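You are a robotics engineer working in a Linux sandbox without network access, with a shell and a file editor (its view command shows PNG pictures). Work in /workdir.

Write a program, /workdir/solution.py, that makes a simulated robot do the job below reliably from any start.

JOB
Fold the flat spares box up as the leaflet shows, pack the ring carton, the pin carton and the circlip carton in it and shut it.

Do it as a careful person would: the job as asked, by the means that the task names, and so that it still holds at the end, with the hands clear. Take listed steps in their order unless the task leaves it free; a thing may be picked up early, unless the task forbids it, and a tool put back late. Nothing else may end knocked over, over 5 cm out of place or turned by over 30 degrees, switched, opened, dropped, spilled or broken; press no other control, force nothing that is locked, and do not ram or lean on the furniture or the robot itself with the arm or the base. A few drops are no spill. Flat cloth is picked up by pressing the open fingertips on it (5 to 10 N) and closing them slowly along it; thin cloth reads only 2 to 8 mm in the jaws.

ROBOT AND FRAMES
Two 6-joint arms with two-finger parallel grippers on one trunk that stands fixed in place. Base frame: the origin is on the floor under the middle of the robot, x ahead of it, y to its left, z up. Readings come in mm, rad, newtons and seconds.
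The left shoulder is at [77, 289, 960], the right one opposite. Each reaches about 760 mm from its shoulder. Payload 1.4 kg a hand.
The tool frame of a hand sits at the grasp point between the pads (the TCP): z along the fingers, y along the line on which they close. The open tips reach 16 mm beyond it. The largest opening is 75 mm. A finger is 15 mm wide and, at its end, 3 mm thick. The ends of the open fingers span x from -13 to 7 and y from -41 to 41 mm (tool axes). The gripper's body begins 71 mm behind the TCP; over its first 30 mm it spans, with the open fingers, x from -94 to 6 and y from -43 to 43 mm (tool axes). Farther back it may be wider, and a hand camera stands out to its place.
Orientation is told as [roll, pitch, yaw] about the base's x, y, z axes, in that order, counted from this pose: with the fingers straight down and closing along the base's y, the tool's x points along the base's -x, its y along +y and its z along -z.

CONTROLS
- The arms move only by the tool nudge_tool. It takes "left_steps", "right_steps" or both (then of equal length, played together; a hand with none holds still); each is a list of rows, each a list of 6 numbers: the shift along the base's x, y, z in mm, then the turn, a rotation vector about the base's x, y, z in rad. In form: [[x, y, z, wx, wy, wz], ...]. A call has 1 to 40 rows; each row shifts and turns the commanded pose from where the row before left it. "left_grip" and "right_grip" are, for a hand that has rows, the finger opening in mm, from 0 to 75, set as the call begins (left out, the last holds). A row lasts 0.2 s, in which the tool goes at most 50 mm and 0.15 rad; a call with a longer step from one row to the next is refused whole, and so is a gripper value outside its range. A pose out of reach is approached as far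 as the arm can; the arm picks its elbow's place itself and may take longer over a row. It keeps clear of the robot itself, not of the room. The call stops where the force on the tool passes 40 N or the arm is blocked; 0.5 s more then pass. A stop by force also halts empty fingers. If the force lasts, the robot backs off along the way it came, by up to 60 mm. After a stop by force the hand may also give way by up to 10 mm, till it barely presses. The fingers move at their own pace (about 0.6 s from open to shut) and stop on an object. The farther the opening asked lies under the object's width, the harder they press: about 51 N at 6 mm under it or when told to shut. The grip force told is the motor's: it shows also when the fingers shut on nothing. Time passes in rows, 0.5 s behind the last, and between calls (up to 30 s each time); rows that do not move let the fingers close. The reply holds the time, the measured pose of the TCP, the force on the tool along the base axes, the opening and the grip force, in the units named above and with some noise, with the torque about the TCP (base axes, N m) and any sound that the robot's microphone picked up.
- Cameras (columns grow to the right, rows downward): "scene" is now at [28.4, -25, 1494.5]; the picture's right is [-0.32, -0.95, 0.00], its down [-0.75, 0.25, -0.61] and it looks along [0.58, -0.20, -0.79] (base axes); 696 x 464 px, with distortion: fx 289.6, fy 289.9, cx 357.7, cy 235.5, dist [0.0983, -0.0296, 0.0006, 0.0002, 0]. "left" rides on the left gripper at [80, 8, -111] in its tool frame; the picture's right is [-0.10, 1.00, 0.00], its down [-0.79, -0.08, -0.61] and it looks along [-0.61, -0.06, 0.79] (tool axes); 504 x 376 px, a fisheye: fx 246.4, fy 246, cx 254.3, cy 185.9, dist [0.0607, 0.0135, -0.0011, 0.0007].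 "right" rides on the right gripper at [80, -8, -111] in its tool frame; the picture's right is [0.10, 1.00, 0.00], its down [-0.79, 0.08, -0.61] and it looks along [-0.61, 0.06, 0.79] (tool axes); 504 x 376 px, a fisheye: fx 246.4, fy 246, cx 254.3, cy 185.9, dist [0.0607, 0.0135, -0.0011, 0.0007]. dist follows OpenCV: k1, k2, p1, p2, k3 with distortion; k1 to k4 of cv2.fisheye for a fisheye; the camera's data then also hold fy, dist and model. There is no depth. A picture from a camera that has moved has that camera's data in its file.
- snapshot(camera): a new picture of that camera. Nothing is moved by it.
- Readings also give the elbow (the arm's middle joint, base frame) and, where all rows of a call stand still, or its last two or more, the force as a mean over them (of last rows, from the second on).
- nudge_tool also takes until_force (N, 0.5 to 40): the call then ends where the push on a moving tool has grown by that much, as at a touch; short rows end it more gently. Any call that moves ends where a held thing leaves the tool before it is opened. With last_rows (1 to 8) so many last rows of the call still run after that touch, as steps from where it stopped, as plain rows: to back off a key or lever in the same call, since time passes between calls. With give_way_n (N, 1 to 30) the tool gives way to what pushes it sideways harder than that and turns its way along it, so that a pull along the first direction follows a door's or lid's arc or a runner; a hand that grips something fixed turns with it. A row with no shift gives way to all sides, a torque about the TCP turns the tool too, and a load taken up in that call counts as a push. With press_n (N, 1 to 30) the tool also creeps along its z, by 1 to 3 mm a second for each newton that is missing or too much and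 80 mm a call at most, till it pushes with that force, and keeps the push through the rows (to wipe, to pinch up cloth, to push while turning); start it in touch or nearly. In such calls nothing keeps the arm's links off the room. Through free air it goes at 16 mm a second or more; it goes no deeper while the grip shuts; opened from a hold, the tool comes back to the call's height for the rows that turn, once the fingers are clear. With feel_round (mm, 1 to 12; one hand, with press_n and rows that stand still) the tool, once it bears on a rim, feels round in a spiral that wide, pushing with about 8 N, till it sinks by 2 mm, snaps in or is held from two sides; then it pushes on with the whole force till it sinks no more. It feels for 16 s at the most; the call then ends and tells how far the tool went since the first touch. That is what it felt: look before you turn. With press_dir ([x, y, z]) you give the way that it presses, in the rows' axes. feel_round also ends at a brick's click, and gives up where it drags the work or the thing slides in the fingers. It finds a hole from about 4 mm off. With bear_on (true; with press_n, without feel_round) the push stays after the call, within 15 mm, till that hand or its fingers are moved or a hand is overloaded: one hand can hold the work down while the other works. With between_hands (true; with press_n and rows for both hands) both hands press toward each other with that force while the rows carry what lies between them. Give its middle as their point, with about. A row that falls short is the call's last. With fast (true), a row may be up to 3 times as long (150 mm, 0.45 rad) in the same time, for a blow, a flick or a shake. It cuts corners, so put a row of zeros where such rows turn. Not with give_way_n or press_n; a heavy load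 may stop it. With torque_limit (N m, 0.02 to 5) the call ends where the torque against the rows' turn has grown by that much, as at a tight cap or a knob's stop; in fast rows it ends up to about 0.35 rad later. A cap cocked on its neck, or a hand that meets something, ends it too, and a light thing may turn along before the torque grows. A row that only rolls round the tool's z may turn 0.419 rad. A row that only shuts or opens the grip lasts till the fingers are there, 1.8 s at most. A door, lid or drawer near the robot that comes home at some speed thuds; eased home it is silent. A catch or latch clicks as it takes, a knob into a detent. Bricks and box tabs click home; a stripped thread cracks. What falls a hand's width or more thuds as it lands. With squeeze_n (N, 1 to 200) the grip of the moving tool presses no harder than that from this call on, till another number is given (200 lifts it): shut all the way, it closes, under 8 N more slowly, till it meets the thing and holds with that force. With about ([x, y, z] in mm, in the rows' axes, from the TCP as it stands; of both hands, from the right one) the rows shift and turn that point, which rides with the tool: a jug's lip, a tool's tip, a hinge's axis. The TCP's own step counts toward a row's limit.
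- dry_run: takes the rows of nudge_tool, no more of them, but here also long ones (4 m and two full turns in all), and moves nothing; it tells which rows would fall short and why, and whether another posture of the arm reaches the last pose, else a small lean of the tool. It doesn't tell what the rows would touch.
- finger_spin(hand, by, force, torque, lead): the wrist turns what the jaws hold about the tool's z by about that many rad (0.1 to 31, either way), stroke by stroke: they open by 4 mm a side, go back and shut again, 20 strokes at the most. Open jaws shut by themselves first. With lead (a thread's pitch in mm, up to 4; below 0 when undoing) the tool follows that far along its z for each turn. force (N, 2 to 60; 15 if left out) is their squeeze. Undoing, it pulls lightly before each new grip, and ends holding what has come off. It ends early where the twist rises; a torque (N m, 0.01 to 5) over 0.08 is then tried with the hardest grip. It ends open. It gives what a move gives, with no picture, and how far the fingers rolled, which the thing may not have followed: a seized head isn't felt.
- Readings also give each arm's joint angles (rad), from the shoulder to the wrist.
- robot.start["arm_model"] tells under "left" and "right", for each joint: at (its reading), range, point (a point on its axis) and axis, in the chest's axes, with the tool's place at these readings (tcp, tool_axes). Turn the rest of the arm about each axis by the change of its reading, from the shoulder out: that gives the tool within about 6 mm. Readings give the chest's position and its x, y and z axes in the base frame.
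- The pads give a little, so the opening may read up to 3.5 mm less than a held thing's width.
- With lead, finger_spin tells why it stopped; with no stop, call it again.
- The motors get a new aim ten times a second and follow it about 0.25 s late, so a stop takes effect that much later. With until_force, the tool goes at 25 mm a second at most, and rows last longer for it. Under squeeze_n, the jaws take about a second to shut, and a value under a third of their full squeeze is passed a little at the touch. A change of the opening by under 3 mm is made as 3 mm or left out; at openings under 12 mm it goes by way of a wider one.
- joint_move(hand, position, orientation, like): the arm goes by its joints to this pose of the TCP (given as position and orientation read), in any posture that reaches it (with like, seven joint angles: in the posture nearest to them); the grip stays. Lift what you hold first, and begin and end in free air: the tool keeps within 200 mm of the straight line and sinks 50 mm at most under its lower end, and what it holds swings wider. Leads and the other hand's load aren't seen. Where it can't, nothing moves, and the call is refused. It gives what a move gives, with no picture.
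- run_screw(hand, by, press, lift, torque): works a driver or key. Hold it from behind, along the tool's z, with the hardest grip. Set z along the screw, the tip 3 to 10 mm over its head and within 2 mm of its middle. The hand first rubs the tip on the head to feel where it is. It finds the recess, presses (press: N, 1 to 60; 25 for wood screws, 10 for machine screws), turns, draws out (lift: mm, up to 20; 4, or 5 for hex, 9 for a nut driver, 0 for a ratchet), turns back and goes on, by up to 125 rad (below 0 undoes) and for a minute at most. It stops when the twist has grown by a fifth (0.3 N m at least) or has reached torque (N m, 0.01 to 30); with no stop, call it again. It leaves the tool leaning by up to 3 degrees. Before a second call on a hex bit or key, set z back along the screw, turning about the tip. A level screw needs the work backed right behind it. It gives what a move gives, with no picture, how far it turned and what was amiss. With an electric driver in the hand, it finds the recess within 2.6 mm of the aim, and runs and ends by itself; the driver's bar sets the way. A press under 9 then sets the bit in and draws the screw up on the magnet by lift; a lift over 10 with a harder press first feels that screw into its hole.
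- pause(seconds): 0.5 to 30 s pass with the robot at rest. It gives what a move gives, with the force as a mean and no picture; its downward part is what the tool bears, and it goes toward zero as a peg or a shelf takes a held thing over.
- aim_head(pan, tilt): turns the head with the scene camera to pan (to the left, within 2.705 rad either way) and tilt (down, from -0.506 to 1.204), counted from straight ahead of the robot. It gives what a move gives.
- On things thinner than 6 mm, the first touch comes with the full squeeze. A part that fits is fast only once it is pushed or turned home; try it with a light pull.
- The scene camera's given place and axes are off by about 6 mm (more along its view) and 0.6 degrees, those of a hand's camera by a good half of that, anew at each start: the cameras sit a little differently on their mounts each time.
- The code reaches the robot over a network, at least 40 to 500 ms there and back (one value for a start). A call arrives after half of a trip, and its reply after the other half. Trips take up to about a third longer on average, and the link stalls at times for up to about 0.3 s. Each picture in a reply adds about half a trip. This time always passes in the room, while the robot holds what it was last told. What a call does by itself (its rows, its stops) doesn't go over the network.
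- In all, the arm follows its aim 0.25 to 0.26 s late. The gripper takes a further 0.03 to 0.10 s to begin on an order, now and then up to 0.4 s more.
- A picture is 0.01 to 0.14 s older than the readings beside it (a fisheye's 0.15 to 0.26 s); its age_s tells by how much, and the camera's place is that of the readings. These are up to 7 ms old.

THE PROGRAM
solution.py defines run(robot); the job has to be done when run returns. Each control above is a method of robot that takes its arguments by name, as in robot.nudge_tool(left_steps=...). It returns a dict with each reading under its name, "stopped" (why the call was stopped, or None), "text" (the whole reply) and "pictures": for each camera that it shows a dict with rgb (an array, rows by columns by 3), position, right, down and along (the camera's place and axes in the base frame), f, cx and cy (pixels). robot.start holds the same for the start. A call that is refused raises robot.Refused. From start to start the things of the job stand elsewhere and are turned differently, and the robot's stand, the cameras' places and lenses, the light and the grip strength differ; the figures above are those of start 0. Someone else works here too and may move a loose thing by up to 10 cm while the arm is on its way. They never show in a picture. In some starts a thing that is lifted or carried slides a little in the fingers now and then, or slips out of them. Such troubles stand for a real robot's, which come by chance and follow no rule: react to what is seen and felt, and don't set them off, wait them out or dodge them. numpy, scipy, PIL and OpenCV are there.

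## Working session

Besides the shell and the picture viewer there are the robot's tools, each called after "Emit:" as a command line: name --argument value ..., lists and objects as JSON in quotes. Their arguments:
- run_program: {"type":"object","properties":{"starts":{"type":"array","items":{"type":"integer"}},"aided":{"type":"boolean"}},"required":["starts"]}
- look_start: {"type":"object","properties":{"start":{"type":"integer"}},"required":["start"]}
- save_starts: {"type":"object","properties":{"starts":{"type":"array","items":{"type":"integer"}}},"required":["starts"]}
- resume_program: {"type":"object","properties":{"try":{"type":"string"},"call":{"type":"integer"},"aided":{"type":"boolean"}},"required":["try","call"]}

Start 0 reads:
clock: 0.0
left_position: [312.3, 111.7, 951.1]
left_orientation: [-0.012, 0.002, -0.014]
left_wrist_force: [0.6, -0.5, 1.0]
left_wrist_torque: [-0.01, -0.03, 0.01]
left_grip_width: 74.9
left_grip_force: 0.0
left_joint angles: [0.562, 0.304, 0.0, 1.59, 1.244, 1.559, 0.548]
left_elbow: [143.9, 247.1, 1212.1]
right_position: [353.5, -173.5, 951.0]
right_orientation: [0.012, -0.002, 0.009]
right_wrist_force: [-0.8, -0.1, 0.1]
right_wrist_torque: [-0.01, -0.03, 0.0]
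right_grip_width: 74.9
right_grip_force: 0.0
right_joint angles: [0.354, 0.339, 0.0, 1.543, 1.255, 1.56, 0.347]
right_elbow: [161.0, -263.2, 1208.8]
chest position: [0.1, -0.0, 960.0]
chest axes: [[1.0, -0.0004, 0.0], [0.0004, 1.0, 0.0], [0.0, 0.0, 1.0]]
head pan, tilt: [-0.325, 0.911]
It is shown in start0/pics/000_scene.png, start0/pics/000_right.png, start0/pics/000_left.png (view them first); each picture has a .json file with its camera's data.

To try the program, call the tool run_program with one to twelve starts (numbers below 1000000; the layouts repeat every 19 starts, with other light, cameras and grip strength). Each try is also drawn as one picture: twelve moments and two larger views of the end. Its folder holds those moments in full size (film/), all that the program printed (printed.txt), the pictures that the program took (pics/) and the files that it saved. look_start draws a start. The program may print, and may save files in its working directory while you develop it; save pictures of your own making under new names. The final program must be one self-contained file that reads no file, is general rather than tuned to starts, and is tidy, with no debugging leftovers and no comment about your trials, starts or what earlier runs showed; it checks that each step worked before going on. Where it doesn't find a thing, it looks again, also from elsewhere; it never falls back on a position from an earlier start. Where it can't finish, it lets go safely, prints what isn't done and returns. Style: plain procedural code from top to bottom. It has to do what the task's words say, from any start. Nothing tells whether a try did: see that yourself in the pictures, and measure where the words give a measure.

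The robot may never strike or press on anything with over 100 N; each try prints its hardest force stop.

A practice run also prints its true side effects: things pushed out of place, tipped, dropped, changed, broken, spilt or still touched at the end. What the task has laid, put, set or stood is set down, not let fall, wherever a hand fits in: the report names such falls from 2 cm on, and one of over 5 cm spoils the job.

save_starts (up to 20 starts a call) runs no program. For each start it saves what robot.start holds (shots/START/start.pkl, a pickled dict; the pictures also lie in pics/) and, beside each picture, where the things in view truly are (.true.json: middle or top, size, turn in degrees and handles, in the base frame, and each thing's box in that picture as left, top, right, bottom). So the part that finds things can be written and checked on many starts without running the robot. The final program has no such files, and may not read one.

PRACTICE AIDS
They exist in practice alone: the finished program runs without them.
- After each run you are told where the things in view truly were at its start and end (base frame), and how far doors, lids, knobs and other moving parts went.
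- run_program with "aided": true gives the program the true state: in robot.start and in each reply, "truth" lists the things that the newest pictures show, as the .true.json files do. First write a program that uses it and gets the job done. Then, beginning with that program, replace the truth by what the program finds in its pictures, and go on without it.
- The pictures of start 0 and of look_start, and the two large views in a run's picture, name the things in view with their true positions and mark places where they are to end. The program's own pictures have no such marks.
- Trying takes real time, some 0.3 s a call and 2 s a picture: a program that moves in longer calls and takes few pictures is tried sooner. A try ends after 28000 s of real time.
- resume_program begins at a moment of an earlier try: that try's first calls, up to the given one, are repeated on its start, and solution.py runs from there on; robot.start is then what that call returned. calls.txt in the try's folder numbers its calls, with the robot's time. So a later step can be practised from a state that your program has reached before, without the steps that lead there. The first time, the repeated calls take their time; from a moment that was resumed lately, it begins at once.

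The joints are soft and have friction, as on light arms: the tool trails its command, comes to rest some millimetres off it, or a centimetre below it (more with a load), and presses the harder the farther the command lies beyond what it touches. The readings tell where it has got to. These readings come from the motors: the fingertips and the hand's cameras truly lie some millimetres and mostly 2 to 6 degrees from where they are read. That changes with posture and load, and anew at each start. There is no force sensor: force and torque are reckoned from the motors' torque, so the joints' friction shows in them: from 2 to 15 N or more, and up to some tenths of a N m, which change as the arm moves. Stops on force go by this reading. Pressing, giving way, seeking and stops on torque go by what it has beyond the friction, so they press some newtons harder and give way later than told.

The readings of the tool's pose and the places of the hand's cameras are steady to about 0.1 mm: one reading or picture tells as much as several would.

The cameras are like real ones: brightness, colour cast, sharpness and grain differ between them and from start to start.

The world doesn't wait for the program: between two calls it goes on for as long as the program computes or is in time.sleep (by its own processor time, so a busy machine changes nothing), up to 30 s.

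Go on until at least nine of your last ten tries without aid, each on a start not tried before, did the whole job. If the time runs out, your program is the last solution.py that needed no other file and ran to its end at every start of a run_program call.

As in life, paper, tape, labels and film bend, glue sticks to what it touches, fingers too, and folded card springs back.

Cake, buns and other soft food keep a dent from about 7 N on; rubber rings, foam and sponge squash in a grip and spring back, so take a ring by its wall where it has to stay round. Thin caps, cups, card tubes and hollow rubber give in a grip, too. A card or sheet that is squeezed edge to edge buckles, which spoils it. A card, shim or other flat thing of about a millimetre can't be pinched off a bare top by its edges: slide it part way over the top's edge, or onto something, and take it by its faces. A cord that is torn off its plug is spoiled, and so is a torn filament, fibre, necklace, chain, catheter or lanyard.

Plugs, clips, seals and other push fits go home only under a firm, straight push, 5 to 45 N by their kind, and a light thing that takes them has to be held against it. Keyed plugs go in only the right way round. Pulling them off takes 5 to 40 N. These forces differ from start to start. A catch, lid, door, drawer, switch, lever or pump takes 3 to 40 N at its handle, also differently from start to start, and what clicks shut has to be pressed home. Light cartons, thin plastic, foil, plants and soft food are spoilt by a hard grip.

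```bash
cd /workdir; ls -laR . | head -50; cat start0/pics/*.json; nproc; free -g; python3 -c "import cv2, numpy, scipy; print(cv2.__version__, numpy.__version__, scipy.__version__)"
```

```text
.:
total 16
drwxr-xr-x  4 agent agent 4096 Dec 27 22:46 .
drwxr-xr-x 22 root  root  4096 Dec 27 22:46 ..
drwxr-xr-x  2 agent agent 4096 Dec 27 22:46 pics
drwxr-xr-x  3 agent agent 4096 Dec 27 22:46 start0

./pics:
total 8
drwxr-xr-x 2 agent agent 4096 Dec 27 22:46 .
drwxr-xr-x 4 agent agent 4096 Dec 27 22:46 ..

./start0:
total 12
drwxr-xr-x 3 agent agent 4096 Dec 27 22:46 .
drwxr-xr-x 4 agent agent 4096 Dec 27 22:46 ..
drwxr-xr-x 2 agent agent 4096 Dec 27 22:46 pics

./start0/pics:
total 904
drwxr-xr-x 2 agent agent   4096 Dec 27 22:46 .
drwxr-xr-x 3 agent agent   4096 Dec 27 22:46 ..
-rw-r--r-- 1 agent agent    272 Jan  1  1970 000_left.json
-rw-r--r-- 1 agent agent 260734 Jan  1  1970 000_left.png
-rw-r--r-- 1 agent agent    272 Jan  1  1970 000_right.json
-rw-r--r-- 1 agent agent 241863 Jan  1  1970 000_right.png
-rw-r--r-- 1 agent agent    274 Jan  1  1970 000_scene.json
-rw-r--r-- 1 agent agent 396413 Jan  1  1970 000_scene.png
{"position": [232.4, 122.6, 1061.7], "right": [0.111, 0.9938, -0.0118], "down": [0.7867, -0.0807, 0.612], "along": [0.6072, -0.0773, -0.7908], "f": 246.4, "cx": 254.3, "cy": 185.9, "fy": 246.0, "dist": [0.0607, 0.0135, -0.0011, 0.0007], "model": "fisheye", "age_s": 0.231}{"position": [273.5, -184.4, 1060.7], "right": [-0.1051, 0.9944, 0.0122], "down": [0.7847, 0.0755, 0.6154], "along": [0.611, 0.0743, -0.7881], "f": 246.4, "cx": 254.3, "cy": 185.9, "fy": 246.0, "dist": [0.0607, 0.0135, -0.0011, 0.0007], "model": "fisheye", "age_s": 0.191}{"position": [28.4, -25.0, 1494.5], "right": [-0.3194, -0.9476, 0.0], "down": [-0.7492, 0.2525, -0.6124], "along":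 [0.5803, -0.1956, -0.7906], "f": 289.6, "cx": 357.7, "cy": 235.5, "fy": 289.9, "dist": [0.0983, -0.0296, 0.0006, 0.0002, 0], "model": "radial", "age_s": 0.106}2
               total        used        free      shared  buff/cache   available
Mem:               3           0           3           0           0           3
Swap:              0           0           0
4.12.0 2.3.5 1.16.1
```

View /workdir/start0/pics/000_scene.png

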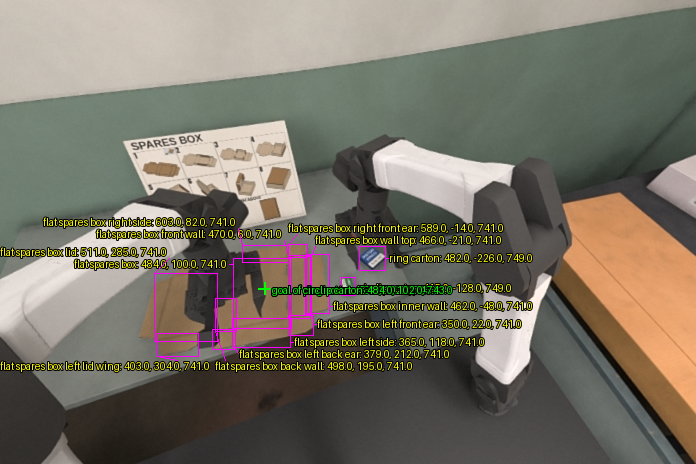

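View /workdir/start0/pics/000_right.png

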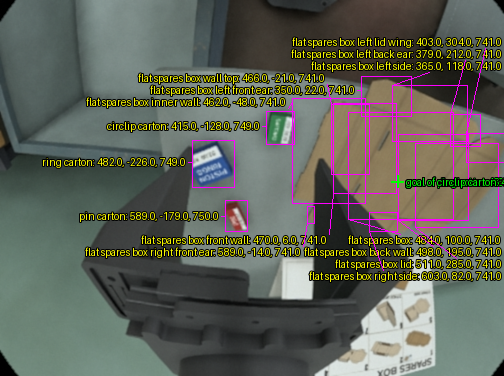

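View /workdir/start0/pics/000_left.png

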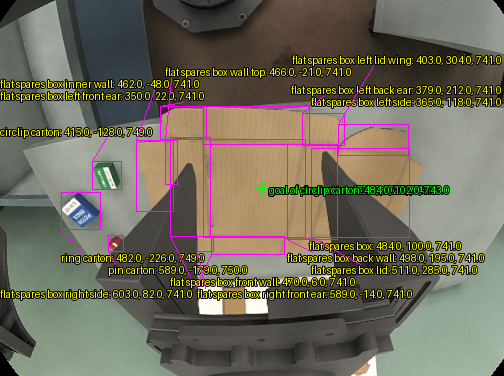

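Emit:
save_starts --starts '[0,1,2,3,4,5,6,7,8,9,10,11,12,13,14,15,16,17,18]'

```text
shots/0: start.pkl, pics/000_scene.true.json, pics/000_right.true.json, pics/000_left.true.json
shots/1: start.pkl, pics/000_scene.true.json, pics/000_right.true.json, pics/000_left.true.json
shots/2: start.pkl, pics/000_scene.true.json, pics/000_right.true.json, pics/000_left.true.json
shots/3: start.pkl, pics/000_scene.true.json, pics/000_right.true.json, pics/000_left.true.json
shots/4: start.pkl, pics/000_scene.true.json, pics/000_right.true.json, pics/000_left.true.json
shots/5: start.pkl, pics/000_scene.true.json, pics/000_right.true.json, pics/000_left.true.json
shots/6: start.pkl, pics/000_scene.true.json, pics/000_right.true.json, pics/000_left.true.json
shots/7: start.pkl, pics/000_scene.true.json, pics/000_right.true.json, pics/000_left.true.json
shots/8: start.pkl, pics/000_scene.true.json, pics/000_right.true.json, pics/000_left.true.json
shots/9: start.pkl, pics/000_scene.true.json, pics/000_right.true.json, pics/000_left.true.json
shots/10: start.pkl, pics/000_scene.true.json, pics/000_right.true.json, pics/000_left.true.json
shots/11: start.pkl, pics/000_scene.true.json, pics/000_right.true.json, pics/000_left.true.json
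shots/12: start.pkl, pics/000_scene.true.json, pics/000_right.true.json, pics/000_left.true.json
shots/13: start.pkl, pics/000_scene.true.json, pics/000_right.true.json, pics/000_left.true.json
shots/14: start.pkl, pics/000_scene.true.json, pics/000_right.true.json, pics/000_left.true.json
shots/15: start.pkl, pics/000_scene.true.json, pics/000_right.true.json, pics/000_left.true.json
shots/16: start.pkl, pics/000_scene.true.json, pics/000_right.true.json, pics/000_left.true.json
shots/17: start.pkl, pics/000_scene.true.json, pics/000_right.true.json, pics/000_left.true.json
shots/18: start.pkl, pics/000_scene.true.json, pics/000_right.true.json, pics/000_left.true.json
```

```bash
cd /workdir; ls shots/0/pics; cat shots/0/pics/000_scene.true.json; echo; python3 -c "
import pickle
d=pickle.load(open('shots/0/start.pkl','rb'))
for k,v in d.items():
    if k=='pictures':
        for c,p in v.items():
            print(c,{a:(b if a!='rgb' else b.shape) for a,b in p.items()})
    else: print(k,v)
"
```

```text
000_left.json
000_left.png
000_left.true.json
000_right.json
000_right.png
000_right.true.json
000_scene.json
000_scene.png
000_scene.true.json
{"time_s": 0.0, "things": [{"name": "flat spares box", "centre": [484.0, 100.0, 741.0], "size": [193.0, 143.0, 3.0], "yaw": -9.0, "tilt": 0, "foot_top_z": [740.0, 743.0], "box": [233, 258, 291, 328]}, {"name": "ring carton", "centre": [482.0, -226.0, 749.0], "size": [56.0, 56.0, 18.0], "yaw": -63.0, "tilt": 0, "foot_top_z": [740.0, 758.0], "box": [359, 246, 385, 270]}, {"name": "flat spares box inside", "top": [484.0, 102.0, 743.0], "size": [166.0, 106.0], "yaw": -9.0}, {"name": "pin carton", "centre": [589.0, -179.0, 750.0], "size": [54.0, 22.0, 20.0], "yaw": -159.0, "tilt": 0, "foot_top_z": [740.0, 760.0]}, {"name": "circlip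 carton", "centre": [415.0, -128.0, 749.0], "size": [40.0, 30.0, 18.0], "yaw": 177.0, "tilt": 0, "foot_top_z": [740.0, 758.0], "box": [341, 277, 355, 295]}, {"name": "flat spares box left side", "centre": [365.0, 118.0, 741.0], "moves": "turns", "axis": [0.15, 0.99, 0.0], "pivot": [388.0, 115.0, 741.0], "now": 0.0, "shut_open": [90.0, 0.0], "box": [232, 318, 290, 347]}, {"name": "flat spares box left front ear", "centre": [350.0, 22.0, 741.0], "handles": [[356.0, -2.0, 741.0]], "moves": "turns", "axis": [-0.99, 0.15, 0.0], "pivot": [354.0, 51.0, 741.0], "now": -0.0, "shut_open": [90.0, 0.0], "box": [289, 315, 313, 335]}, {"name": "flat spares box left back ear", "centre": [379.0, 212.0, 741.0], "handles": [[391.0, 231.0, 741.0]], "moves": "turns", "axis": [0.99, -0.15, 0.0], "pivot": [374.0, 186.0, 741.0], "now": 0.0, "shut_open": [90.0, 0.0], "box": [212, 329, 235, 349]}, {"name": "flat spares box inner wall", "centre": [462.0, -48.0, 741.0], "handles": [[459.0, -64.0, 741.0]], "moves": "turns", "axis": [-0.99, 0.15, 0.0], "pivot": [465.0, -25.0, 741.0], "now": -0.0, "shut_open": [90.0, 0.0], "box": [306, 254, 329, 313]}, {"name": "flat spares box wall top", "centre": [466.0, -21.0, 741.0], "moves": "turns", "axis": [-0.99, 0.15, 0.0], "pivot": [466.0, -18.0, 741.0], "now": -0.0, "shut_open": [90.0, 0.0], "box": [305, 256, 311, 314]}, {"name": "flat spares box front wall", "centre": [470.0, 6.0, 741.0], "moves": "turns", "axis": [-0.99, 0.15, 0.0], "pivot": [473.0, 30.0, 741.0], "now": -0.0, "shut_open": [90.0, 0.0], "box": [288, 255, 310, 318]}, {"name": "flat spares box back wall", "centre": [498.0, 195.0, 741.0], "moves": "turns", "axis": [0.99, -0.15, 0.0], "pivot": [494.0, 171.0, 741.0], "now": -0.0, "shut_open": [90.0, 0.0], "box": [215, 298, 236, 331]}, {"name":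 "flat spares box left lid wing", "centre": [403.0, 304.0, 741.0], "handles": [[391.0, 317.0, 741.0]], "moves": "turns", "axis": [0.15, 0.99, 0.0], "pivot": [420.0, 298.0, 741.0], "now": 0.0, "shut_open": [90.0, 0.0], "box": [157, 333, 198, 356]}, {"name": "flat spares box lid", "centre": [511.0, 285.0, 741.0], "moves": "turns", "axis": [0.99, -0.15, 0.0], "pivot": [502.0, 219.0, 741.0], "now": -0.0, "shut_open": [90.0, 0.0], "box": [154, 273, 217, 341]}, {"name": "flat spares box right front ear", "centre": [589.0, -14.0, 741.0], "handles": [[581.0, -36.0, 741.0]], "moves": "turns", "axis": [-0.99, 0.15, 0.0], "pivot": [594.0, 15.0, 741.0], "now": -0.0, "shut_open": [90.0, 0.0], "box": [288, 244, 307, 257]}, {"name": "flat spares box right side", "centre": [603.0, 82.0, 741.0], "moves": "turns", "axis": [-0.15, -0.99, 0.0], "pivot": [579.0, 86.0, 741.0], "now": 0.0, "shut_open": [90.0, 0.0], "box": [242, 245, 288, 262]}]}
stopped None
text clock: 0.0
left_position: [312.3, 111.7, 951.1]
left_orientation: [-0.012, 0.002, -0.014]
left_wrist_force: [0.6, -0.5, 1.0]
left_wrist_torque: [-0.01, -0.03, 0.01]
left_grip_width: 74.9
left_grip_force: 0.0
left_joint angles: [0.562, 0.304, 0.0, 1.59, 1.244, 1.559, 0.548]
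left_elbow: [143.9, 247.1, 1212.1]
right_position: [353.5, -173.5, 951.0]
right_orientation: [0.012, -0.002, 0.009]
right_wrist_force: [-0.8, -0.1, 0.1]
right_wrist_torque: [-0.01, -0.03, 0.0]
right_grip_width: 74.9
right_grip_force: 0.0
right_joint angles: [0.354, 0.339, 0.0, 1.543, 1.255, 1.56, 0.347]
right_elbow: [161.0, -263.2, 1208.8]
chest position: [0.1, -0.0, 960.0]
chest axes: [[1.0, -0.0004, 0.0], [0.0004, 1.0, 0.0], [0.0, 0.0, 1.0]]
head pan, tilt: [-0.325, 0.911]
clock 0.0
left_position [312.3, 111.7, 951.1]
left_orientation [-0.012, 0.002, -0.014]
left_wrist_force [0.6, -0.5, 1.0]
left_wrist_torque [-0.01, -0.03, 0.01]
left_grip_width 74.9
left_grip_force 0.0
left_joint angles [0.562, 0.304, 0.0, 1.59, 1.244, 1.559, 0.548]
left_elbow [143.9, 247.1, 1212.1]
right_position [353.5, -173.5, 951.0]
right_orientation [0.012, -0.002, 0.009]
right_wrist_force [-0.8, -0.1, 0.1]
right_wrist_torque [-0.01, -0.03, 0.0]
right_grip_width 74.9
right_grip_force 0.0
right_joint angles [0.354, 0.339, 0.0, 1.543, 1.255, 1.56, 0.347]
right_elbow [161.0, -263.2, 1208.8]
chest position [0.1, -0.0, 960.0]
chest axes [[1.0, -0.0004, 0.0], [0.0004, 1.0, 0.0], [0.0, 0.0, 1.0]]
head pan, tilt [-0.325, 0.911]
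scene {'position': array([  28.4,  -25. , 1494.5]), 'right': array([-0.3194, -0.9476,  0.    ]), 'down': array([-0.7492,  0.2525, -0.6124]), 'along': array([ 0.5803, -0.1956, -0.7906]), 'f': 289.6, 'cx': 357.7, 'cy': 235.5, 'fy': 289.9, 'dist': array([ 0.0983, -0.0296,  0.0006,  0.0002,  0.    ]), 'model': 'radial', 'age_s': 0.106, 'rgb': (464, 696, 3)}
right {'position': array([ 273.5, -184.4, 1060.7]), 'right': array([-0.1051,  0.9944,  0.0122]), 'down': array([0.7847, 0.0755, 0.6154]), 'along': array([ 0.611 ,  0.0743, -0.7881]), 'f': 246.4, 'cx': 254.3, 'cy': 185.9, 'fy': 246.0, 'dist': array([ 0.0607,  0.0135, -0.0011,  0.0007]), 'model': 'fisheye', 'age_s': 0.191, 'rgb': (376, 504, 3)}
left {'position': array([ 232.4,  122.6, 1061.7]), 'right': array([ 0.111 ,  0.9938, -0.0118]), 'down': array([ 0.7867, -0.0807,  0.612 ]), 'along': array([ 0.6072, -0.0773, -0.7908]), 'f': 246.4, 'cx': 254.3, 'cy': 185.9, 'fy': 246.0, 'dist': array([ 0.0607,  0.0135, -0.0011,  0.0007]), 'model': 'fisheye', 'age_s': 0.231, 'rgb': (376, 504, 3)}
arm_model {'left': {'at': [0.56147, 0.30316, 0.0, 1.58947, 1.24442, 1.55928, 0.54873], 'range': [[-2.58309, 3.01942], [-1.53589, 2.05949], [0.0, 0.0], [0.03491, 3.05433], [-1.53589, 1.53589], [0.03491, 3.10669], [-2.05949, 2.05949]], 'point': [[60.0, 300.0, -40.9], [76.9, 289.3, 0.0], [76.9, 289.3, 0.0], [143.6, 247.4, 252.0], [356.4, 113.5, 231.4], [390.2, 92.3, 157.6], [356.7, 112.9, 122.1]], 'axis': [[0.0, 0.0, -1.0], [0.5324, 0.8465, 0.0], [0.0, 0.0, 0.0], [0.5324, 0.8465, 0.0], [0.5324, 0.8465, 0.0], [0.8465, -0.5324, 0.0046], [0.0022, 0.0121, 0.9999]], 'slides': [False, False, False, False, False, False, False], 'tcp': [312.4, 111.9, -8.8], 'tool_axes': [[-0.9999, 0.0128, 0.0021], [0.0128, 0.9998, -0.0121], [-0.0022, -0.0121, -0.9999]]},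 'right': {'at': [0.35517, 0.3379, 0.0, 1.54322, 1.25419, 1.55998, 0.3468], 'range': [[-2.58309, 3.01942], [-1.53589, 2.05949], [0.0, 0.0], [0.03491, 3.05433], [-1.53589, 1.53589], [0.03491, 3.10669], [-2.05949, 2.05949]], 'point': [[60.0, -300.0, -40.9], [78.7, -293.0, 0.0], [78.7, -293.0, 0.0], [160.8, -262.6, 249.1], [396.7, -175.1, 231.4], [434.2, -161.2, 157.7], [397.2, -174.5, 122.1]], 'axis': [[0.0, 0.0, 1.0], [-0.3477, 0.9376, 0.0], [0.0, 0.0, 0.0], [-0.3477, 0.9376, 0.0], [-0.3477, 0.9376, 0.0], [-0.9376, -0.3477, -0.0063], [0.0021, 0.0123, -0.9999]], 'slides': [False, False, False, False, False, False, False], 'tcp': [353.5, -173.3, -9.0], 'tool_axes': [[-1.0, -0.0083, -0.0022], [-0.0083, 0.9999, 0.0122], [0.0021, 0.0123, -0.9999]]}}
```

```bash
cd /workdir; python3 -c "
import cv2,numpy as np
ims=[cv2.imread(f'shots/{i}/pics/000_scene.png') for i in range(19)]
for k in range(0,19,6):
    s=ims[k:k+6]
    while len(s)<6: s.append(np.zeros_like(ims[0]))
    cv2.imwrite(f'/tmp/m{k}.png',np.vstack([np.hstack(s[j:j+2]) for j in (0,2,4)]))
"
```

```text
(no output)
```

View /tmp/m0.png

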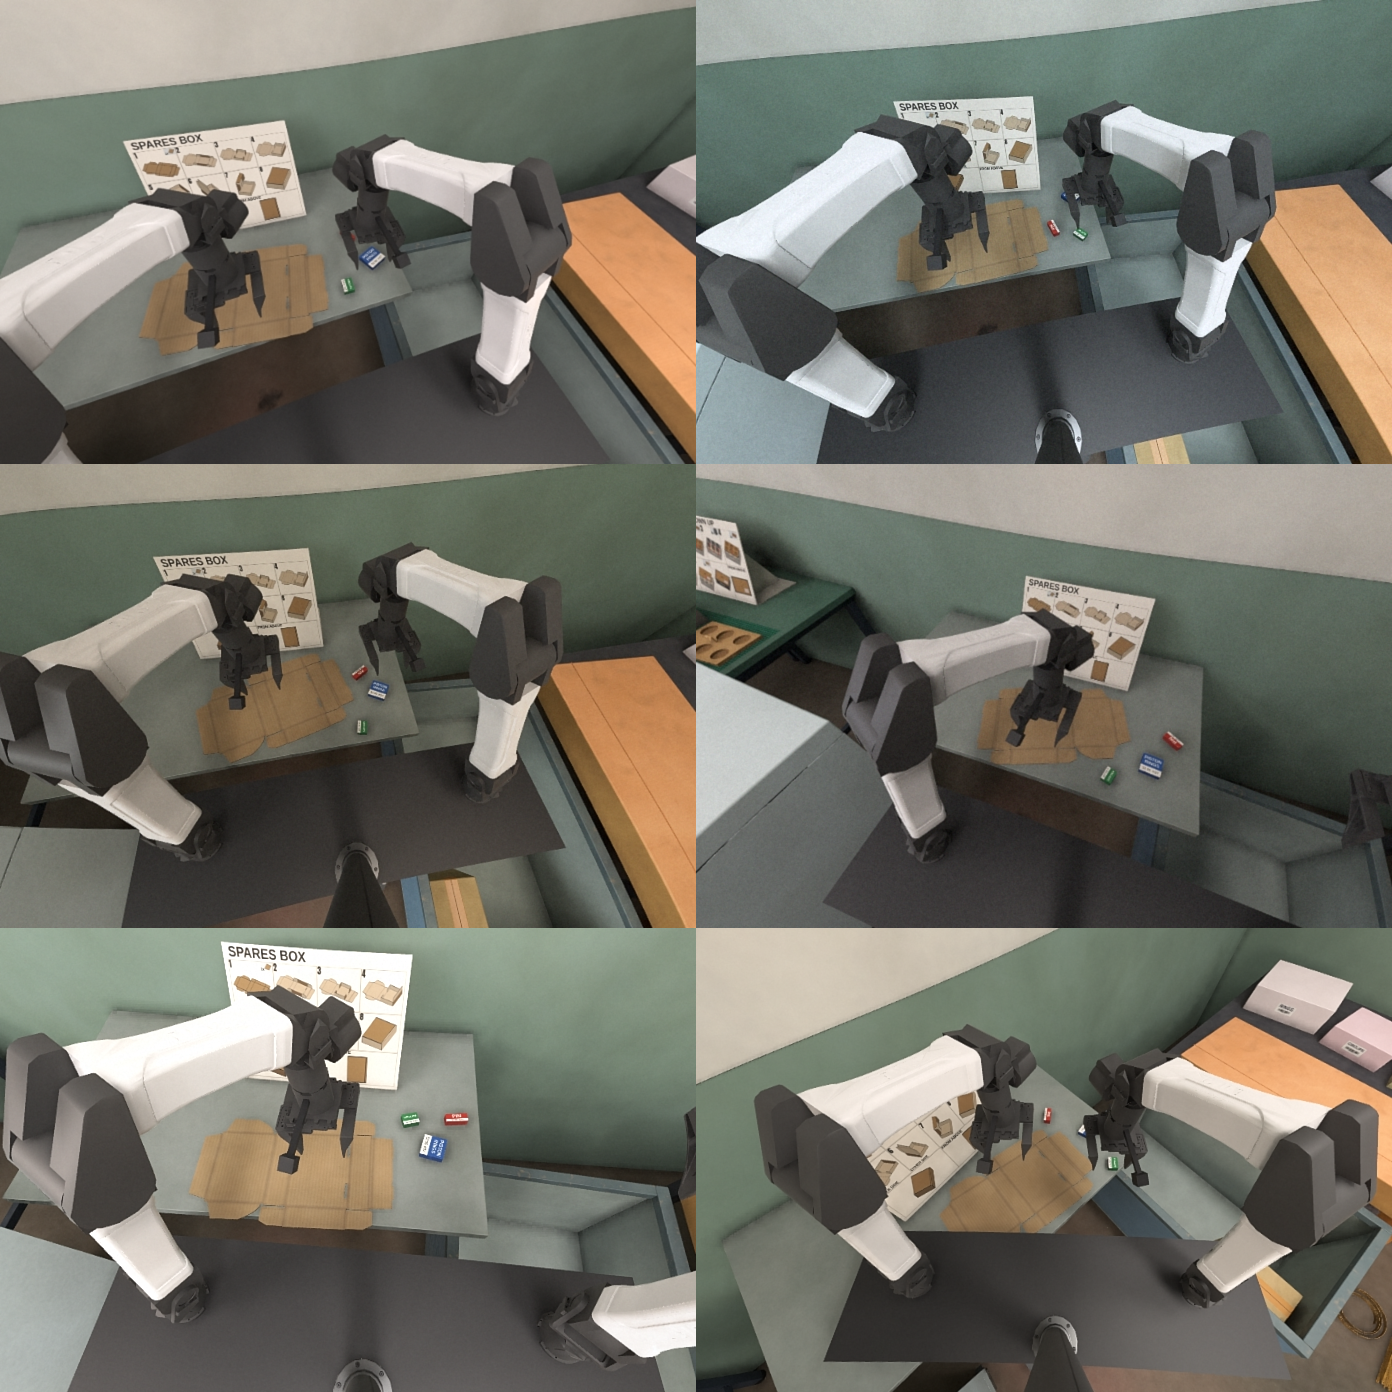

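```bash
cd /workdir; python3 -c "
import json,pickle
for i in range(19):
    T={}
    for c in ['scene','left','right']:
        for t in json.load(open(f'shots/{i}/pics/000_{c}.true.json'))['things']: T[t['name']]=t
    d=pickle.load(open(f'shots/{i}/start.pkl','rb'))
    b=T['flat spares box']
    print(i,b['centre'],b['size'],b['yaw'],T.get('flat spares box inside',{}).get('size'), T.get('flat spares box lid',{}).get('centre'),d['left_position'],d['right_position'],d['chest position'])
    for n,t in T.items():
        if not n.startswith('flat'): print('    ',n,t['centre'],t['size'],t['yaw'])
"
```

```text
0 [484.0, 100.0, 741.0] [193.0, 143.0, 3.0] -9.0 [166.0, 106.0] [511.0, 285.0, 741.0] [312.3, 111.7, 951.1] [353.5, -173.5, 951.0] [0.1, -0.0, 960.0]
     ring carton [482.0, -226.0, 749.0] [56.0, 56.0, 18.0] -63.0
     pin carton [589.0, -179.0, 750.0] [54.0, 22.0, 20.0] -159.0
     circlip carton [415.0, -128.0, 749.0] [40.0, 30.0, 18.0] 177.0
1 [490.0, 120.0, 741.0] [193.0, 143.0, 3.0] 4.0 [166.0, 106.0] [478.0, 306.0, 741.0] [306.3, 128.6, 1004.2] [356.2, -165.2, 952.2] [0.0, 0.1, 960.1]
     ring carton [612.0, -178.0, 749.0] [56.0, 56.0, 18.0] -52.0
     pin carton [485.0, -88.0, 750.0] [54.0, 22.0, 20.0] 15.0
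     circlip carton [445.0, -173.0, 749.0] [40.0, 30.0, 18.0] -140.0
2 [437.0, 122.0, 741.0] [193.0, 143.0, 3.0] 14.0 [166.0, 106.0] [391.0, 302.0, 741.0] [357.9, 168.4, 950.6] [361.3, -158.1, 951.1] [-0.1, 0.1, 960.1]
     ring carton [409.0, -154.0, 749.0] [56.0, 56.0, 18.0] -121.0
     pin carton [487.0, -105.0, 750.0] [54.0, 22.0, 20.0] 123.0
     circlip carton [289.0, -77.0, 749.0] [40.0, 30.0, 18.0] 168.0
3 [465.0, 247.0, 741.0] [193.0, 143.0, 3.0] -160.0 [166.0, 106.0] [530.0, 72.0, 741.0] [298.4, 152.7, 972.4] [283.0, -427.3, 973.9] [0.0, -0.1, 960.1]
     ring carton [431.0, -119.0, 749.0] [56.0, 56.0, 18.0] -96.0
     pin carton [531.0, -169.0, 750.0] [54.0, 22.0, 20.0] 56.0
     circlip carton [362.0, -14.0, 749.0] [40.0, 30.0, 18.0] 164.0
4 [372.0, 136.0, 741.0] [193.0, 143.0, 3.0] 2.0 [166.0, 106.0] None [314.2, 107.8, 951.8] [254.2, -473.5, 1007.2] [-0.1, 0.0, 960.1]
     ring carton [448.0, -132.0, 749.0] [56.0, 56.0, 18.0] 167.0
     pin carton [535.0, -189.0, 750.0] [54.0, 22.0, 20.0] -83.0
     circlip carton [525.0, -75.0, 749.0] [40.0, 30.0, 18.0] -74.0
5 [367.0, 73.0, 741.0] [193.0, 143.0, 3.0] 40.0 [166.0, 106.0] [247.0, 215.0, 741.0] [307.5, 124.9, 981.4] [308.3, -124.6, 951.6] [0.2, 0.1, 960.1]
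     ring carton [548.0, -103.0, 749.0] [56.0, 56.0, 18.0] 148.0
     pin carton [608.0, 44.0, 750.0] [54.0, 22.0, 20.0] 177.0
     circlip carton [419.0, -175.0, 749.0] [40.0, 30.0, 18.0] 180.0
6 [428.0, 58.0, 741.0] [193.0, 143.0, 3.0] -3.0 [166.0, 106.0] [437.0, 244.0, 741.0] [253.1, 100.1, 1004.3] [349.8, -185.1, 950.9] [0.1, 0.1, 959.8]
     ring carton [625.0, -138.0, 749.0] [56.0, 56.0, 18.0] -59.0
     pin carton [462.0, -198.0, 750.0] [54.0, 22.0, 20.0] 113.0
     circlip carton [343.0, -167.0, 749.0] [40.0, 30.0, 18.0] 13.0
7 [509.0, 208.0, 741.0] [193.0, 143.0, 3.0] 13.0 [166.0, 106.0] [468.0, 389.0, 741.0] [359.8, 164.4, 951.7] [347.6, -493.6, 953.7] [-0.0, -0.0, 960.0]
     ring carton [574.0, -42.0, 749.0] [56.0, 56.0, 18.0] 146.0
     pin carton [499.0, -83.0, 750.0] [54.0, 22.0, 20.0] 90.0
     circlip carton [517.0, -164.0, 749.0] [40.0, 30.0, 18.0] 143.0
8 [317.0, 106.0, 741.0] [193.0, 143.0, 3.0] -22.0 [166.0, 106.0] [386.0, 280.0, 741.0] [261.1, 83.4, 999.4] [345.3, -188.3, 951.0] [-0.2, 0.1, 960.0]
     ring carton [224.0, -187.0, 749.0] [56.0, 56.0, 18.0] -103.0
     pin carton [206.0, -80.0, 750.0] [54.0, 22.0, 20.0] -97.0
     circlip carton [395.0, -174.0, 749.0] [40.0, 30.0, 18.0] -171.0
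9 [494.0, 115.0, 741.0] [193.0, 143.0, 3.0] 0.0 [166.0, 106.0] [493.0, 301.0, 741.0] [310.6, 122.8, 952.0] [314.7, -109.4, 951.7] [0.0, -0.1, 960.0]
     ring carton [457.0, -171.0, 749.0] [56.0, 56.0, 18.0] -111.0
     pin carton [669.0, -77.0, 750.0] [54.0, 22.0, 20.0] 164.0
     circlip carton [362.0, -132.0, 749.0] [40.0, 30.0, 18.0] -41.0
10 [331.0, 113.0, 741.0] [193.0, 143.0, 3.0] 15.0 [166.0, 106.0] [284.0, 293.0, 741.0] [319.2, 107.2, 950.7] [330.7, -214.3, 950.4] [-0.0, -0.1, 959.8]
     ring carton [319.0, -183.0, 749.0] [56.0, 56.0, 18.0] 128.0
     pin carton [199.0, -94.0, 750.0] [54.0, 22.0, 20.0] -164.0
     circlip carton [416.0, -123.0, 749.0] [40.0, 30.0, 18.0] 89.0
11 [378.0, 106.0, 741.0] [193.0, 143.0, 3.0] 20.0 [166.0, 106.0] [315.0, 281.0, 741.0] [327.0, 73.9, 951.7] [295.0, -154.5, 997.7] [-0.0, -0.0, 959.9]
     ring carton [284.0, -132.0, 749.0] [56.0, 56.0, 18.0] 124.0
     pin carton [454.0, -94.0, 750.0] [54.0, 22.0, 20.0] -67.0
     circlip carton [444.0, -179.0, 749.0] [40.0, 30.0, 18.0] 69.0
12 [449.0, 51.0, 741.0] [193.0, 143.0, 3.0] -15.0 [166.0, 106.0] [499.0, 231.0, 741.0] [323.1, 89.4, 952.7] [320.2, -232.9, 951.2] [-0.1, -0.0, 960.0]
     ring carton [368.0, -212.0, 749.0] [56.0, 56.0, 18.0] -168.0
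     pin carton [533.0, -213.0, 750.0] [54.0, 22.0, 20.0] 163.0
     circlip carton [604.0, -146.0, 749.0] [40.0, 30.0, 18.0] 81.0
13 [459.0, 157.0, 741.0] [193.0, 143.0, 3.0] 20.0 [166.0, 106.0] [396.0, 333.0, 741.0] [255.6, 96.7, 999.2] [348.2, -185.6, 950.9] [0.0, 0.0, 959.9]
     ring carton [509.0, -105.0, 749.0] [56.0, 56.0, 18.0] 111.0
     pin carton [408.0, -192.0, 750.0] [54.0, 22.0, 20.0] -41.0
     circlip carton [630.0, -114.0, 749.0] [40.0, 30.0, 18.0] -91.0
14 [301.0, 43.0, 741.0] [193.0, 143.0, 3.0] 7.0 [166.0, 106.0] [280.0, 228.0, 741.0] [268.2, 36.1, 951.8] [311.9, -291.3, 1027.7] [0.2, 0.0, 960.0]
     ring carton [238.0, -277.0, 749.0] [56.0, 56.0, 18.0] -94.0
     pin carton [200.0, -173.0, 750.0] [54.0, 22.0, 20.0] 138.0
     circlip carton [333.0, -280.0, 749.0] [40.0, 30.0, 18.0] -172.0
15 [355.0, 105.0, 741.0] [193.0, 143.0, 3.0] 15.0 [166.0, 106.0] [307.0, 285.0, 741.0] [310.8, 126.7, 951.3] [333.0, -210.7, 950.7] [-0.0, 0.0, 960.1]
     ring carton [355.0, -171.0, 749.0] [56.0, 56.0, 18.0] -72.0
     pin carton [435.0, -197.0, 750.0] [54.0, 22.0, 20.0] 33.0
     circlip carton [459.0, -111.0, 749.0] [40.0, 30.0, 18.0] -172.0
16 [359.0, 159.0, 741.0] [193.0, 143.0, 3.0] 22.0 [166.0, 106.0] [290.0, 332.0, 741.0] [353.7, 173.9, 951.0] [322.5, -524.4, 951.8] [0.1, -0.1, 959.9]
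     ring carton [342.0, -188.0, 749.0] [56.0, 56.0, 18.0] 72.0
     pin carton [454.0, -85.0, 750.0] [54.0, 22.0, 20.0] 115.0
     circlip carton [235.0, -62.0, 749.0] [40.0, 30.0, 18.0] 9.0
17 [427.0, 135.0, 741.0] [193.0, 143.0, 3.0] 36.0 [166.0, 106.0] [319.0, 286.0, 741.0] [347.6, 192.3, 951.2] [300.5, -144.6, 979.7] [0.0, -0.0, 959.9]
     ring carton [315.0, -131.0, 749.0] [56.0, 56.0, 18.0] -164.0
     pin carton [535.0, -163.0, 750.0] [54.0, 22.0, 20.0] -39.0
     circlip carton [515.0, -101.0, 749.0] [40.0, 30.0, 18.0] -160.0
18 [338.0, 138.0, 741.0] [193.0, 143.0, 3.0] 24.0 [166.0, 106.0] [264.0, 309.0, 741.0] [280.7, 179.5, 1004.7] [310.5, -118.6, 952.1] [0.1, 0.0, 959.9]
     ring carton [473.0, -67.0, 749.0] [56.0, 56.0, 18.0] -132.0
     pin carton [530.0, -124.0, 750.0] [54.0, 22.0, 20.0] 74.0
     circlip carton [567.0, -29.0, 749.0] [40.0, 30.0, 18.0] 55.0
```

```bash
cd /workdir; python3 -c "
import cv2,numpy as np
ims=[cv2.imread(f'shots/{i}/pics/000_scene.png') for i in range(6,19)]
ims=[cv2.resize(i,None,fx=.68,fy=.68,interpolation=cv2.INTER_AREA) for i in ims]
while len(ims)<15: ims.append(np.zeros_like(ims[0]))
cv2.imwrite(f'/tmp/m.png',np.vstack([np.hstack(ims[j:j+3]) for j in range(0,15,3)]))
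"; for i in 3 4 5; do python3 -c "
import json
T={}
for c in ['scene','left','right']:
    for t in json.load(open(f'shots/$i/pics/000_{c}.true.json'))['things']: T[t['name']]=t
print(list(T))"; done
```

```text
['flat spares box', 'ring carton', 'flat spares box inside', 'pin carton', 'circlip carton', 'flat spares box right side', 'flat spares box right back ear', 'flat spares box right front ear', 'flat spares box right lid wing', 'flat spares box back wall', 'flat spares box front wall', 'flat spares box wall top', 'flat spares box lid', 'flat spares box inner wall', 'flat spares box left side', 'flat spares box lid flap']
['flat spares box', 'ring carton', 'flat spares box inside', 'pin carton', 'circlip carton', 'flat spares box left side', 'flat spares box left front ear', 'flat spares box front wall', 'flat spares box wall top', 'flat spares box inner wall', 'flat spares box left back ear', 'flat spares box back wall', 'flat spares box right side', 'flat spares box right front ear', 'flat spares box right back ear', 'flat spares box left lid wing']
['flat spares box', 'ring carton', 'flat spares box inside', 'pin carton', 'circlip carton', 'flat spares box left front ear', 'flat spares box back wall', 'flat spares box left side', 'flat spares box left back ear', 'flat spares box lid', 'flat spares box front wall', 'flat spares box wall top', 'flat spares box right back ear', 'flat spares box inner wall', 'flat spares box left lid wing', 'flat spares box right side']
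```

View /tmp/m.png

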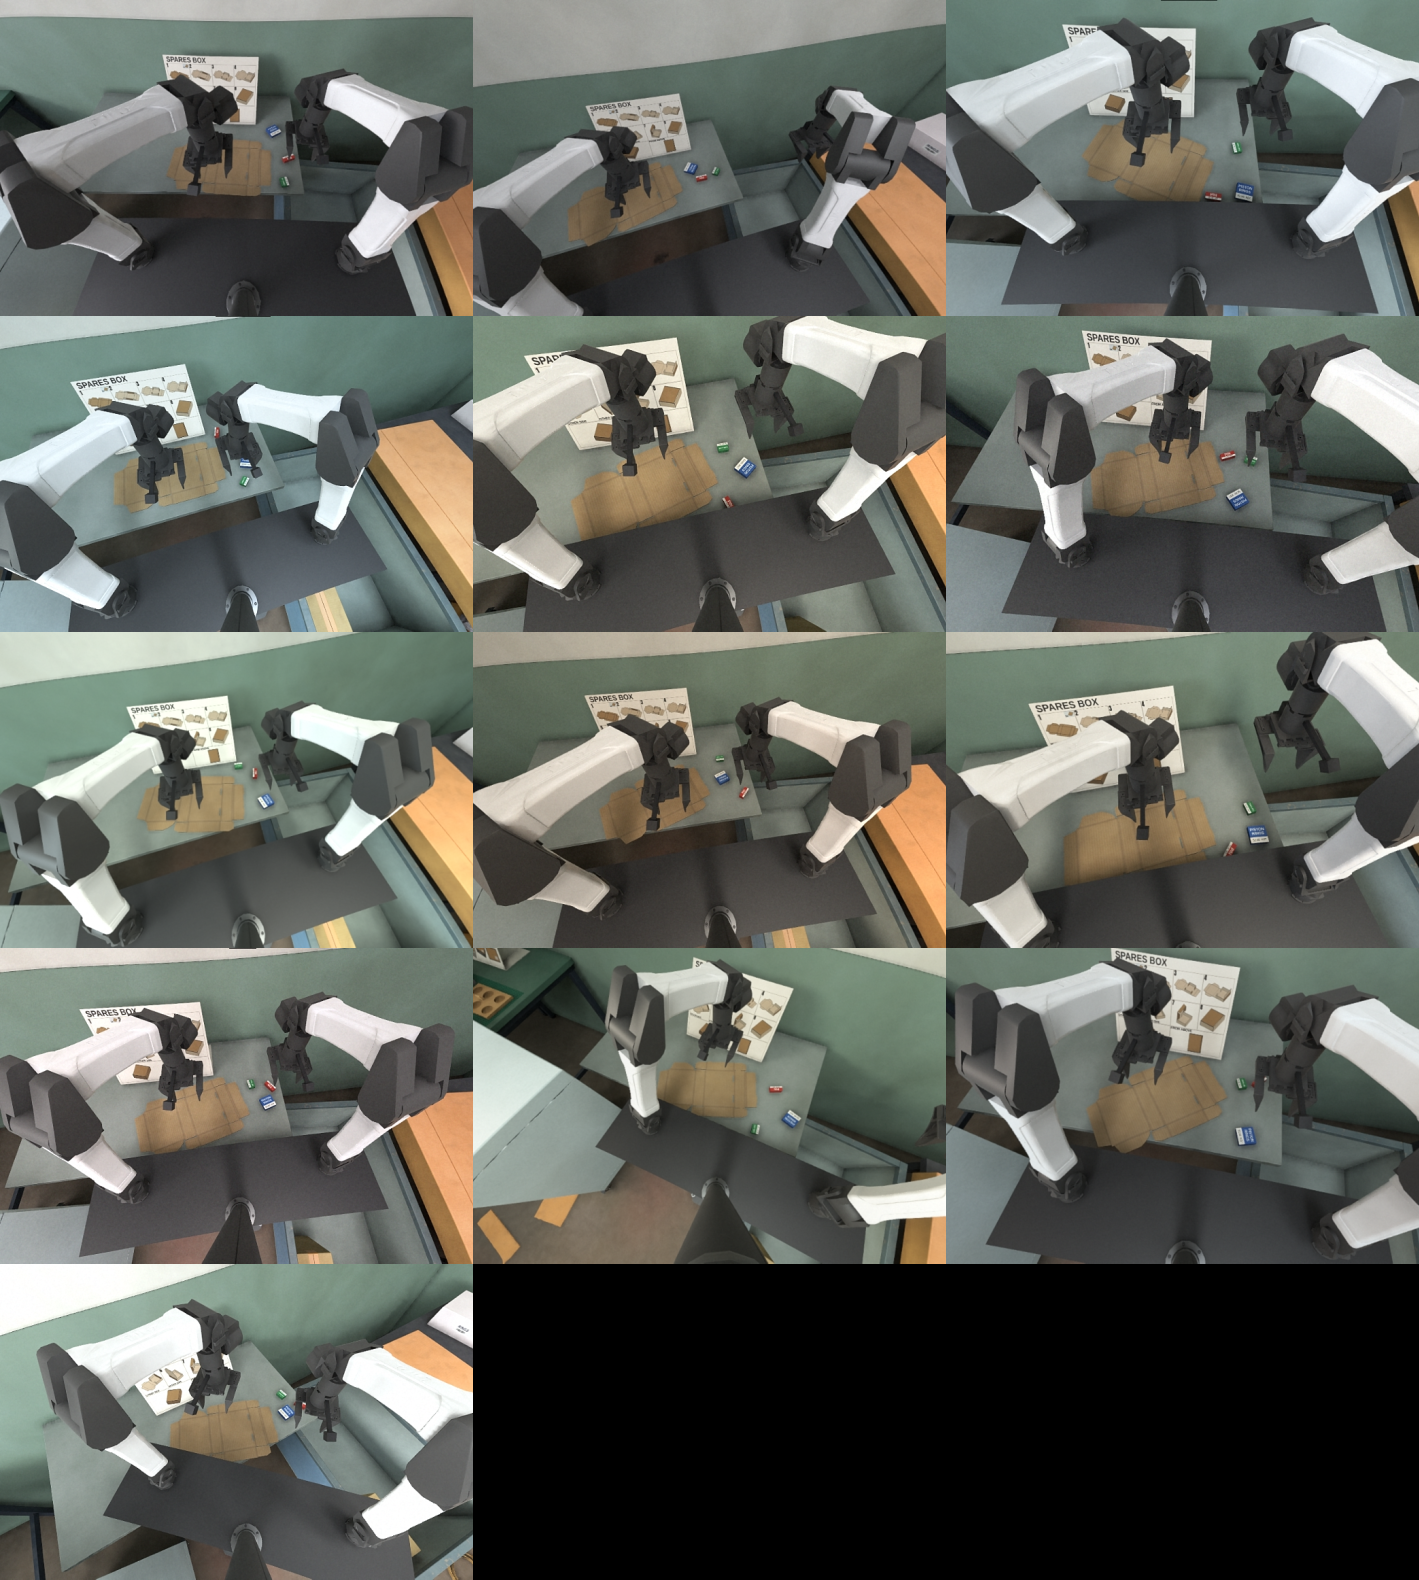

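```bash
mkdir -p /workdir/dev; cd /workdir; cat > dev/geo.py <<'EOF'
import numpy as np, cv2, json, pickle
from scipy.spatial.transform import Rotation as Rot
R0=np.diag([-1.,1.,-1.])
def rpy2R(o): return Rot.from_euler('xyz',o).as_matrix()@R0
def R2rpy(R): return Rot.from_matrix(R@R0).as_euler('xyz')
def camR(c): return np.array([c['right'],c['down'],c['along']],float).T
def project(c,P):
    P=np.atleast_2d(np.asarray(P,float))
    q=(P-np.asarray(c['position']))@camR(c)
    d=np.asarray(c['dist'],float)
    if c['model']=='fisheye':
        r=np.hypot(q[:,0],q[:,1]); th=np.arctan2(r,q[:,2]); t2=th*th
        td=th*(1+t2*(d[0]+t2*(d[1]+t2*(d[2]+t2*d[3]))))
        s=td/np.maximum(r,1e-9); x,y=q[:,0]*s,q[:,1]*s
    else:
        a,b=q[:,0]/q[:,2],q[:,1]/q[:,2]; r2=a*a+b*b
        k=1+r2*(d[0]+r2*(d[1]+r2*d[4]))
        x=a*k+2*d[2]*a*b+d[3]*(r2+2*a*a); y=b*k+d[2]*(r2+2*b*b)+2*d[3]*a*b
    return np.stack([c['f']*x+c['cx'],c['fy']*y+c['cy']],1)
def rays(c,uv):
    uv=np.atleast_2d(np.asarray(uv,float))
    K=np.array([[c['f'],0,c['cx']],[0,c['fy'],c['cy']],[0,0,1]])
    d=np.asarray(c['dist'],float)
    if c['model']=='fisheye':
        x=(uv[:,0]-c['cx'])/c['f']; y=(uv[:,1]-c['cy'])/c['fy']; td=np.hypot(x,y); th=td.copy()
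        for _ in range(12):
            t2=th*th; th=td/(1+t2*(d[0]+t2*(d[1]+t2*(d[2]+t2*d[3]))))
        s=np.sin(th)/np.maximum(td,1e-9); q=np.stack([x*s,y*s,np.cos(th)],1)
    else:
        n=cv2.undistortPoints(uv[:,None],K,d)[:,0]; q=np.c_[n,np.ones(len(n))]
    q/=np.linalg.norm(q,axis=1)[:,None]
    return q@camR(c).T
def onplane(c,uv,z):
    r=rays(c,uv); p=np.asarray(c['position'],float)
    return p+r*((z-p[2])/r[:,2])[:,None]
def loadpic(path):
    c=json.load(open(path.replace('.png','.json'))); c['rgb']=cv2.imread(path)[:,:,::-1].copy(); return c
EOF
python3 -c "
import sys; sys.path.insert(0,'dev')
from geo import *
c=loadpic('shots/0/pics/000_scene.png')
print(onplane(c,[[305,217],[415,292],[330,172],[15,228]],740))
"
```

```text
[[ 716.89837579  -64.95992865  740.        ]
 [ 337.75019004 -301.25539108  740.        ]
 [ 917.07214558 -209.22534606  740.        ]
 [ 953.15701174  793.55923445  740.        ]]
```

```bash
cd /workdir; cat > solution.py <<'EOF'
import numpy as np, pickle
from scipy.spatial.transform import Rotation as Rot
R0=np.diag([-1.,1.,-1.])
def rpy2R(o): return Rot.from_euler('xyz',o).as_matrix()@R0
def run(robot):
    st=robot.start
    cmd={h:[np.array(st[h+'_position']),rpy2R(st[h+'_orientation'])] for h in('left','right')}
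    def go(h,p,o,grip=None):
        p=np.array(p,float);R=rpy2R(o)
        d=p-cmd[h][0]; w=Rot.from_matrix(R@cmd[h][1].T).as_rotvec()
        n=int(max(np.linalg.norm(d)/35,np.linalg.norm(w)/0.12))+1
        kw={h+'_steps':[list(d/n)+list(w/n)]*n}
        if grip is not None: kw[h+'_grip']=grip
        r=robot.nudge_tool(**kw); cmd[h]=[p,R]
        print(r['text'], list(r['pictures']))
        return r
    go('right',[350,-400,1000],[0,0,0])
    go('left',[450,100,1000],[0,0,0])
    robot.snapshot(camera='left')
    go('left',[600,130,960],[0,-0.9,0])
    robot.snapshot(camera='left')
    for y in (230,130,30):
        go('left',[700,y,980],[0,-0.9,0])
        robot.snapshot(camera='left')
        go('left',[690,y,900],[0,-0.9,0])
        robot.snapshot(camera='left')
    go('left',[400,450,1000],[0,0,0])
    robot.aim_head(pan=0.1,tilt=0.9)
    robot.snapshot(camera='scene')
EOF
```

```text
(no output)
```

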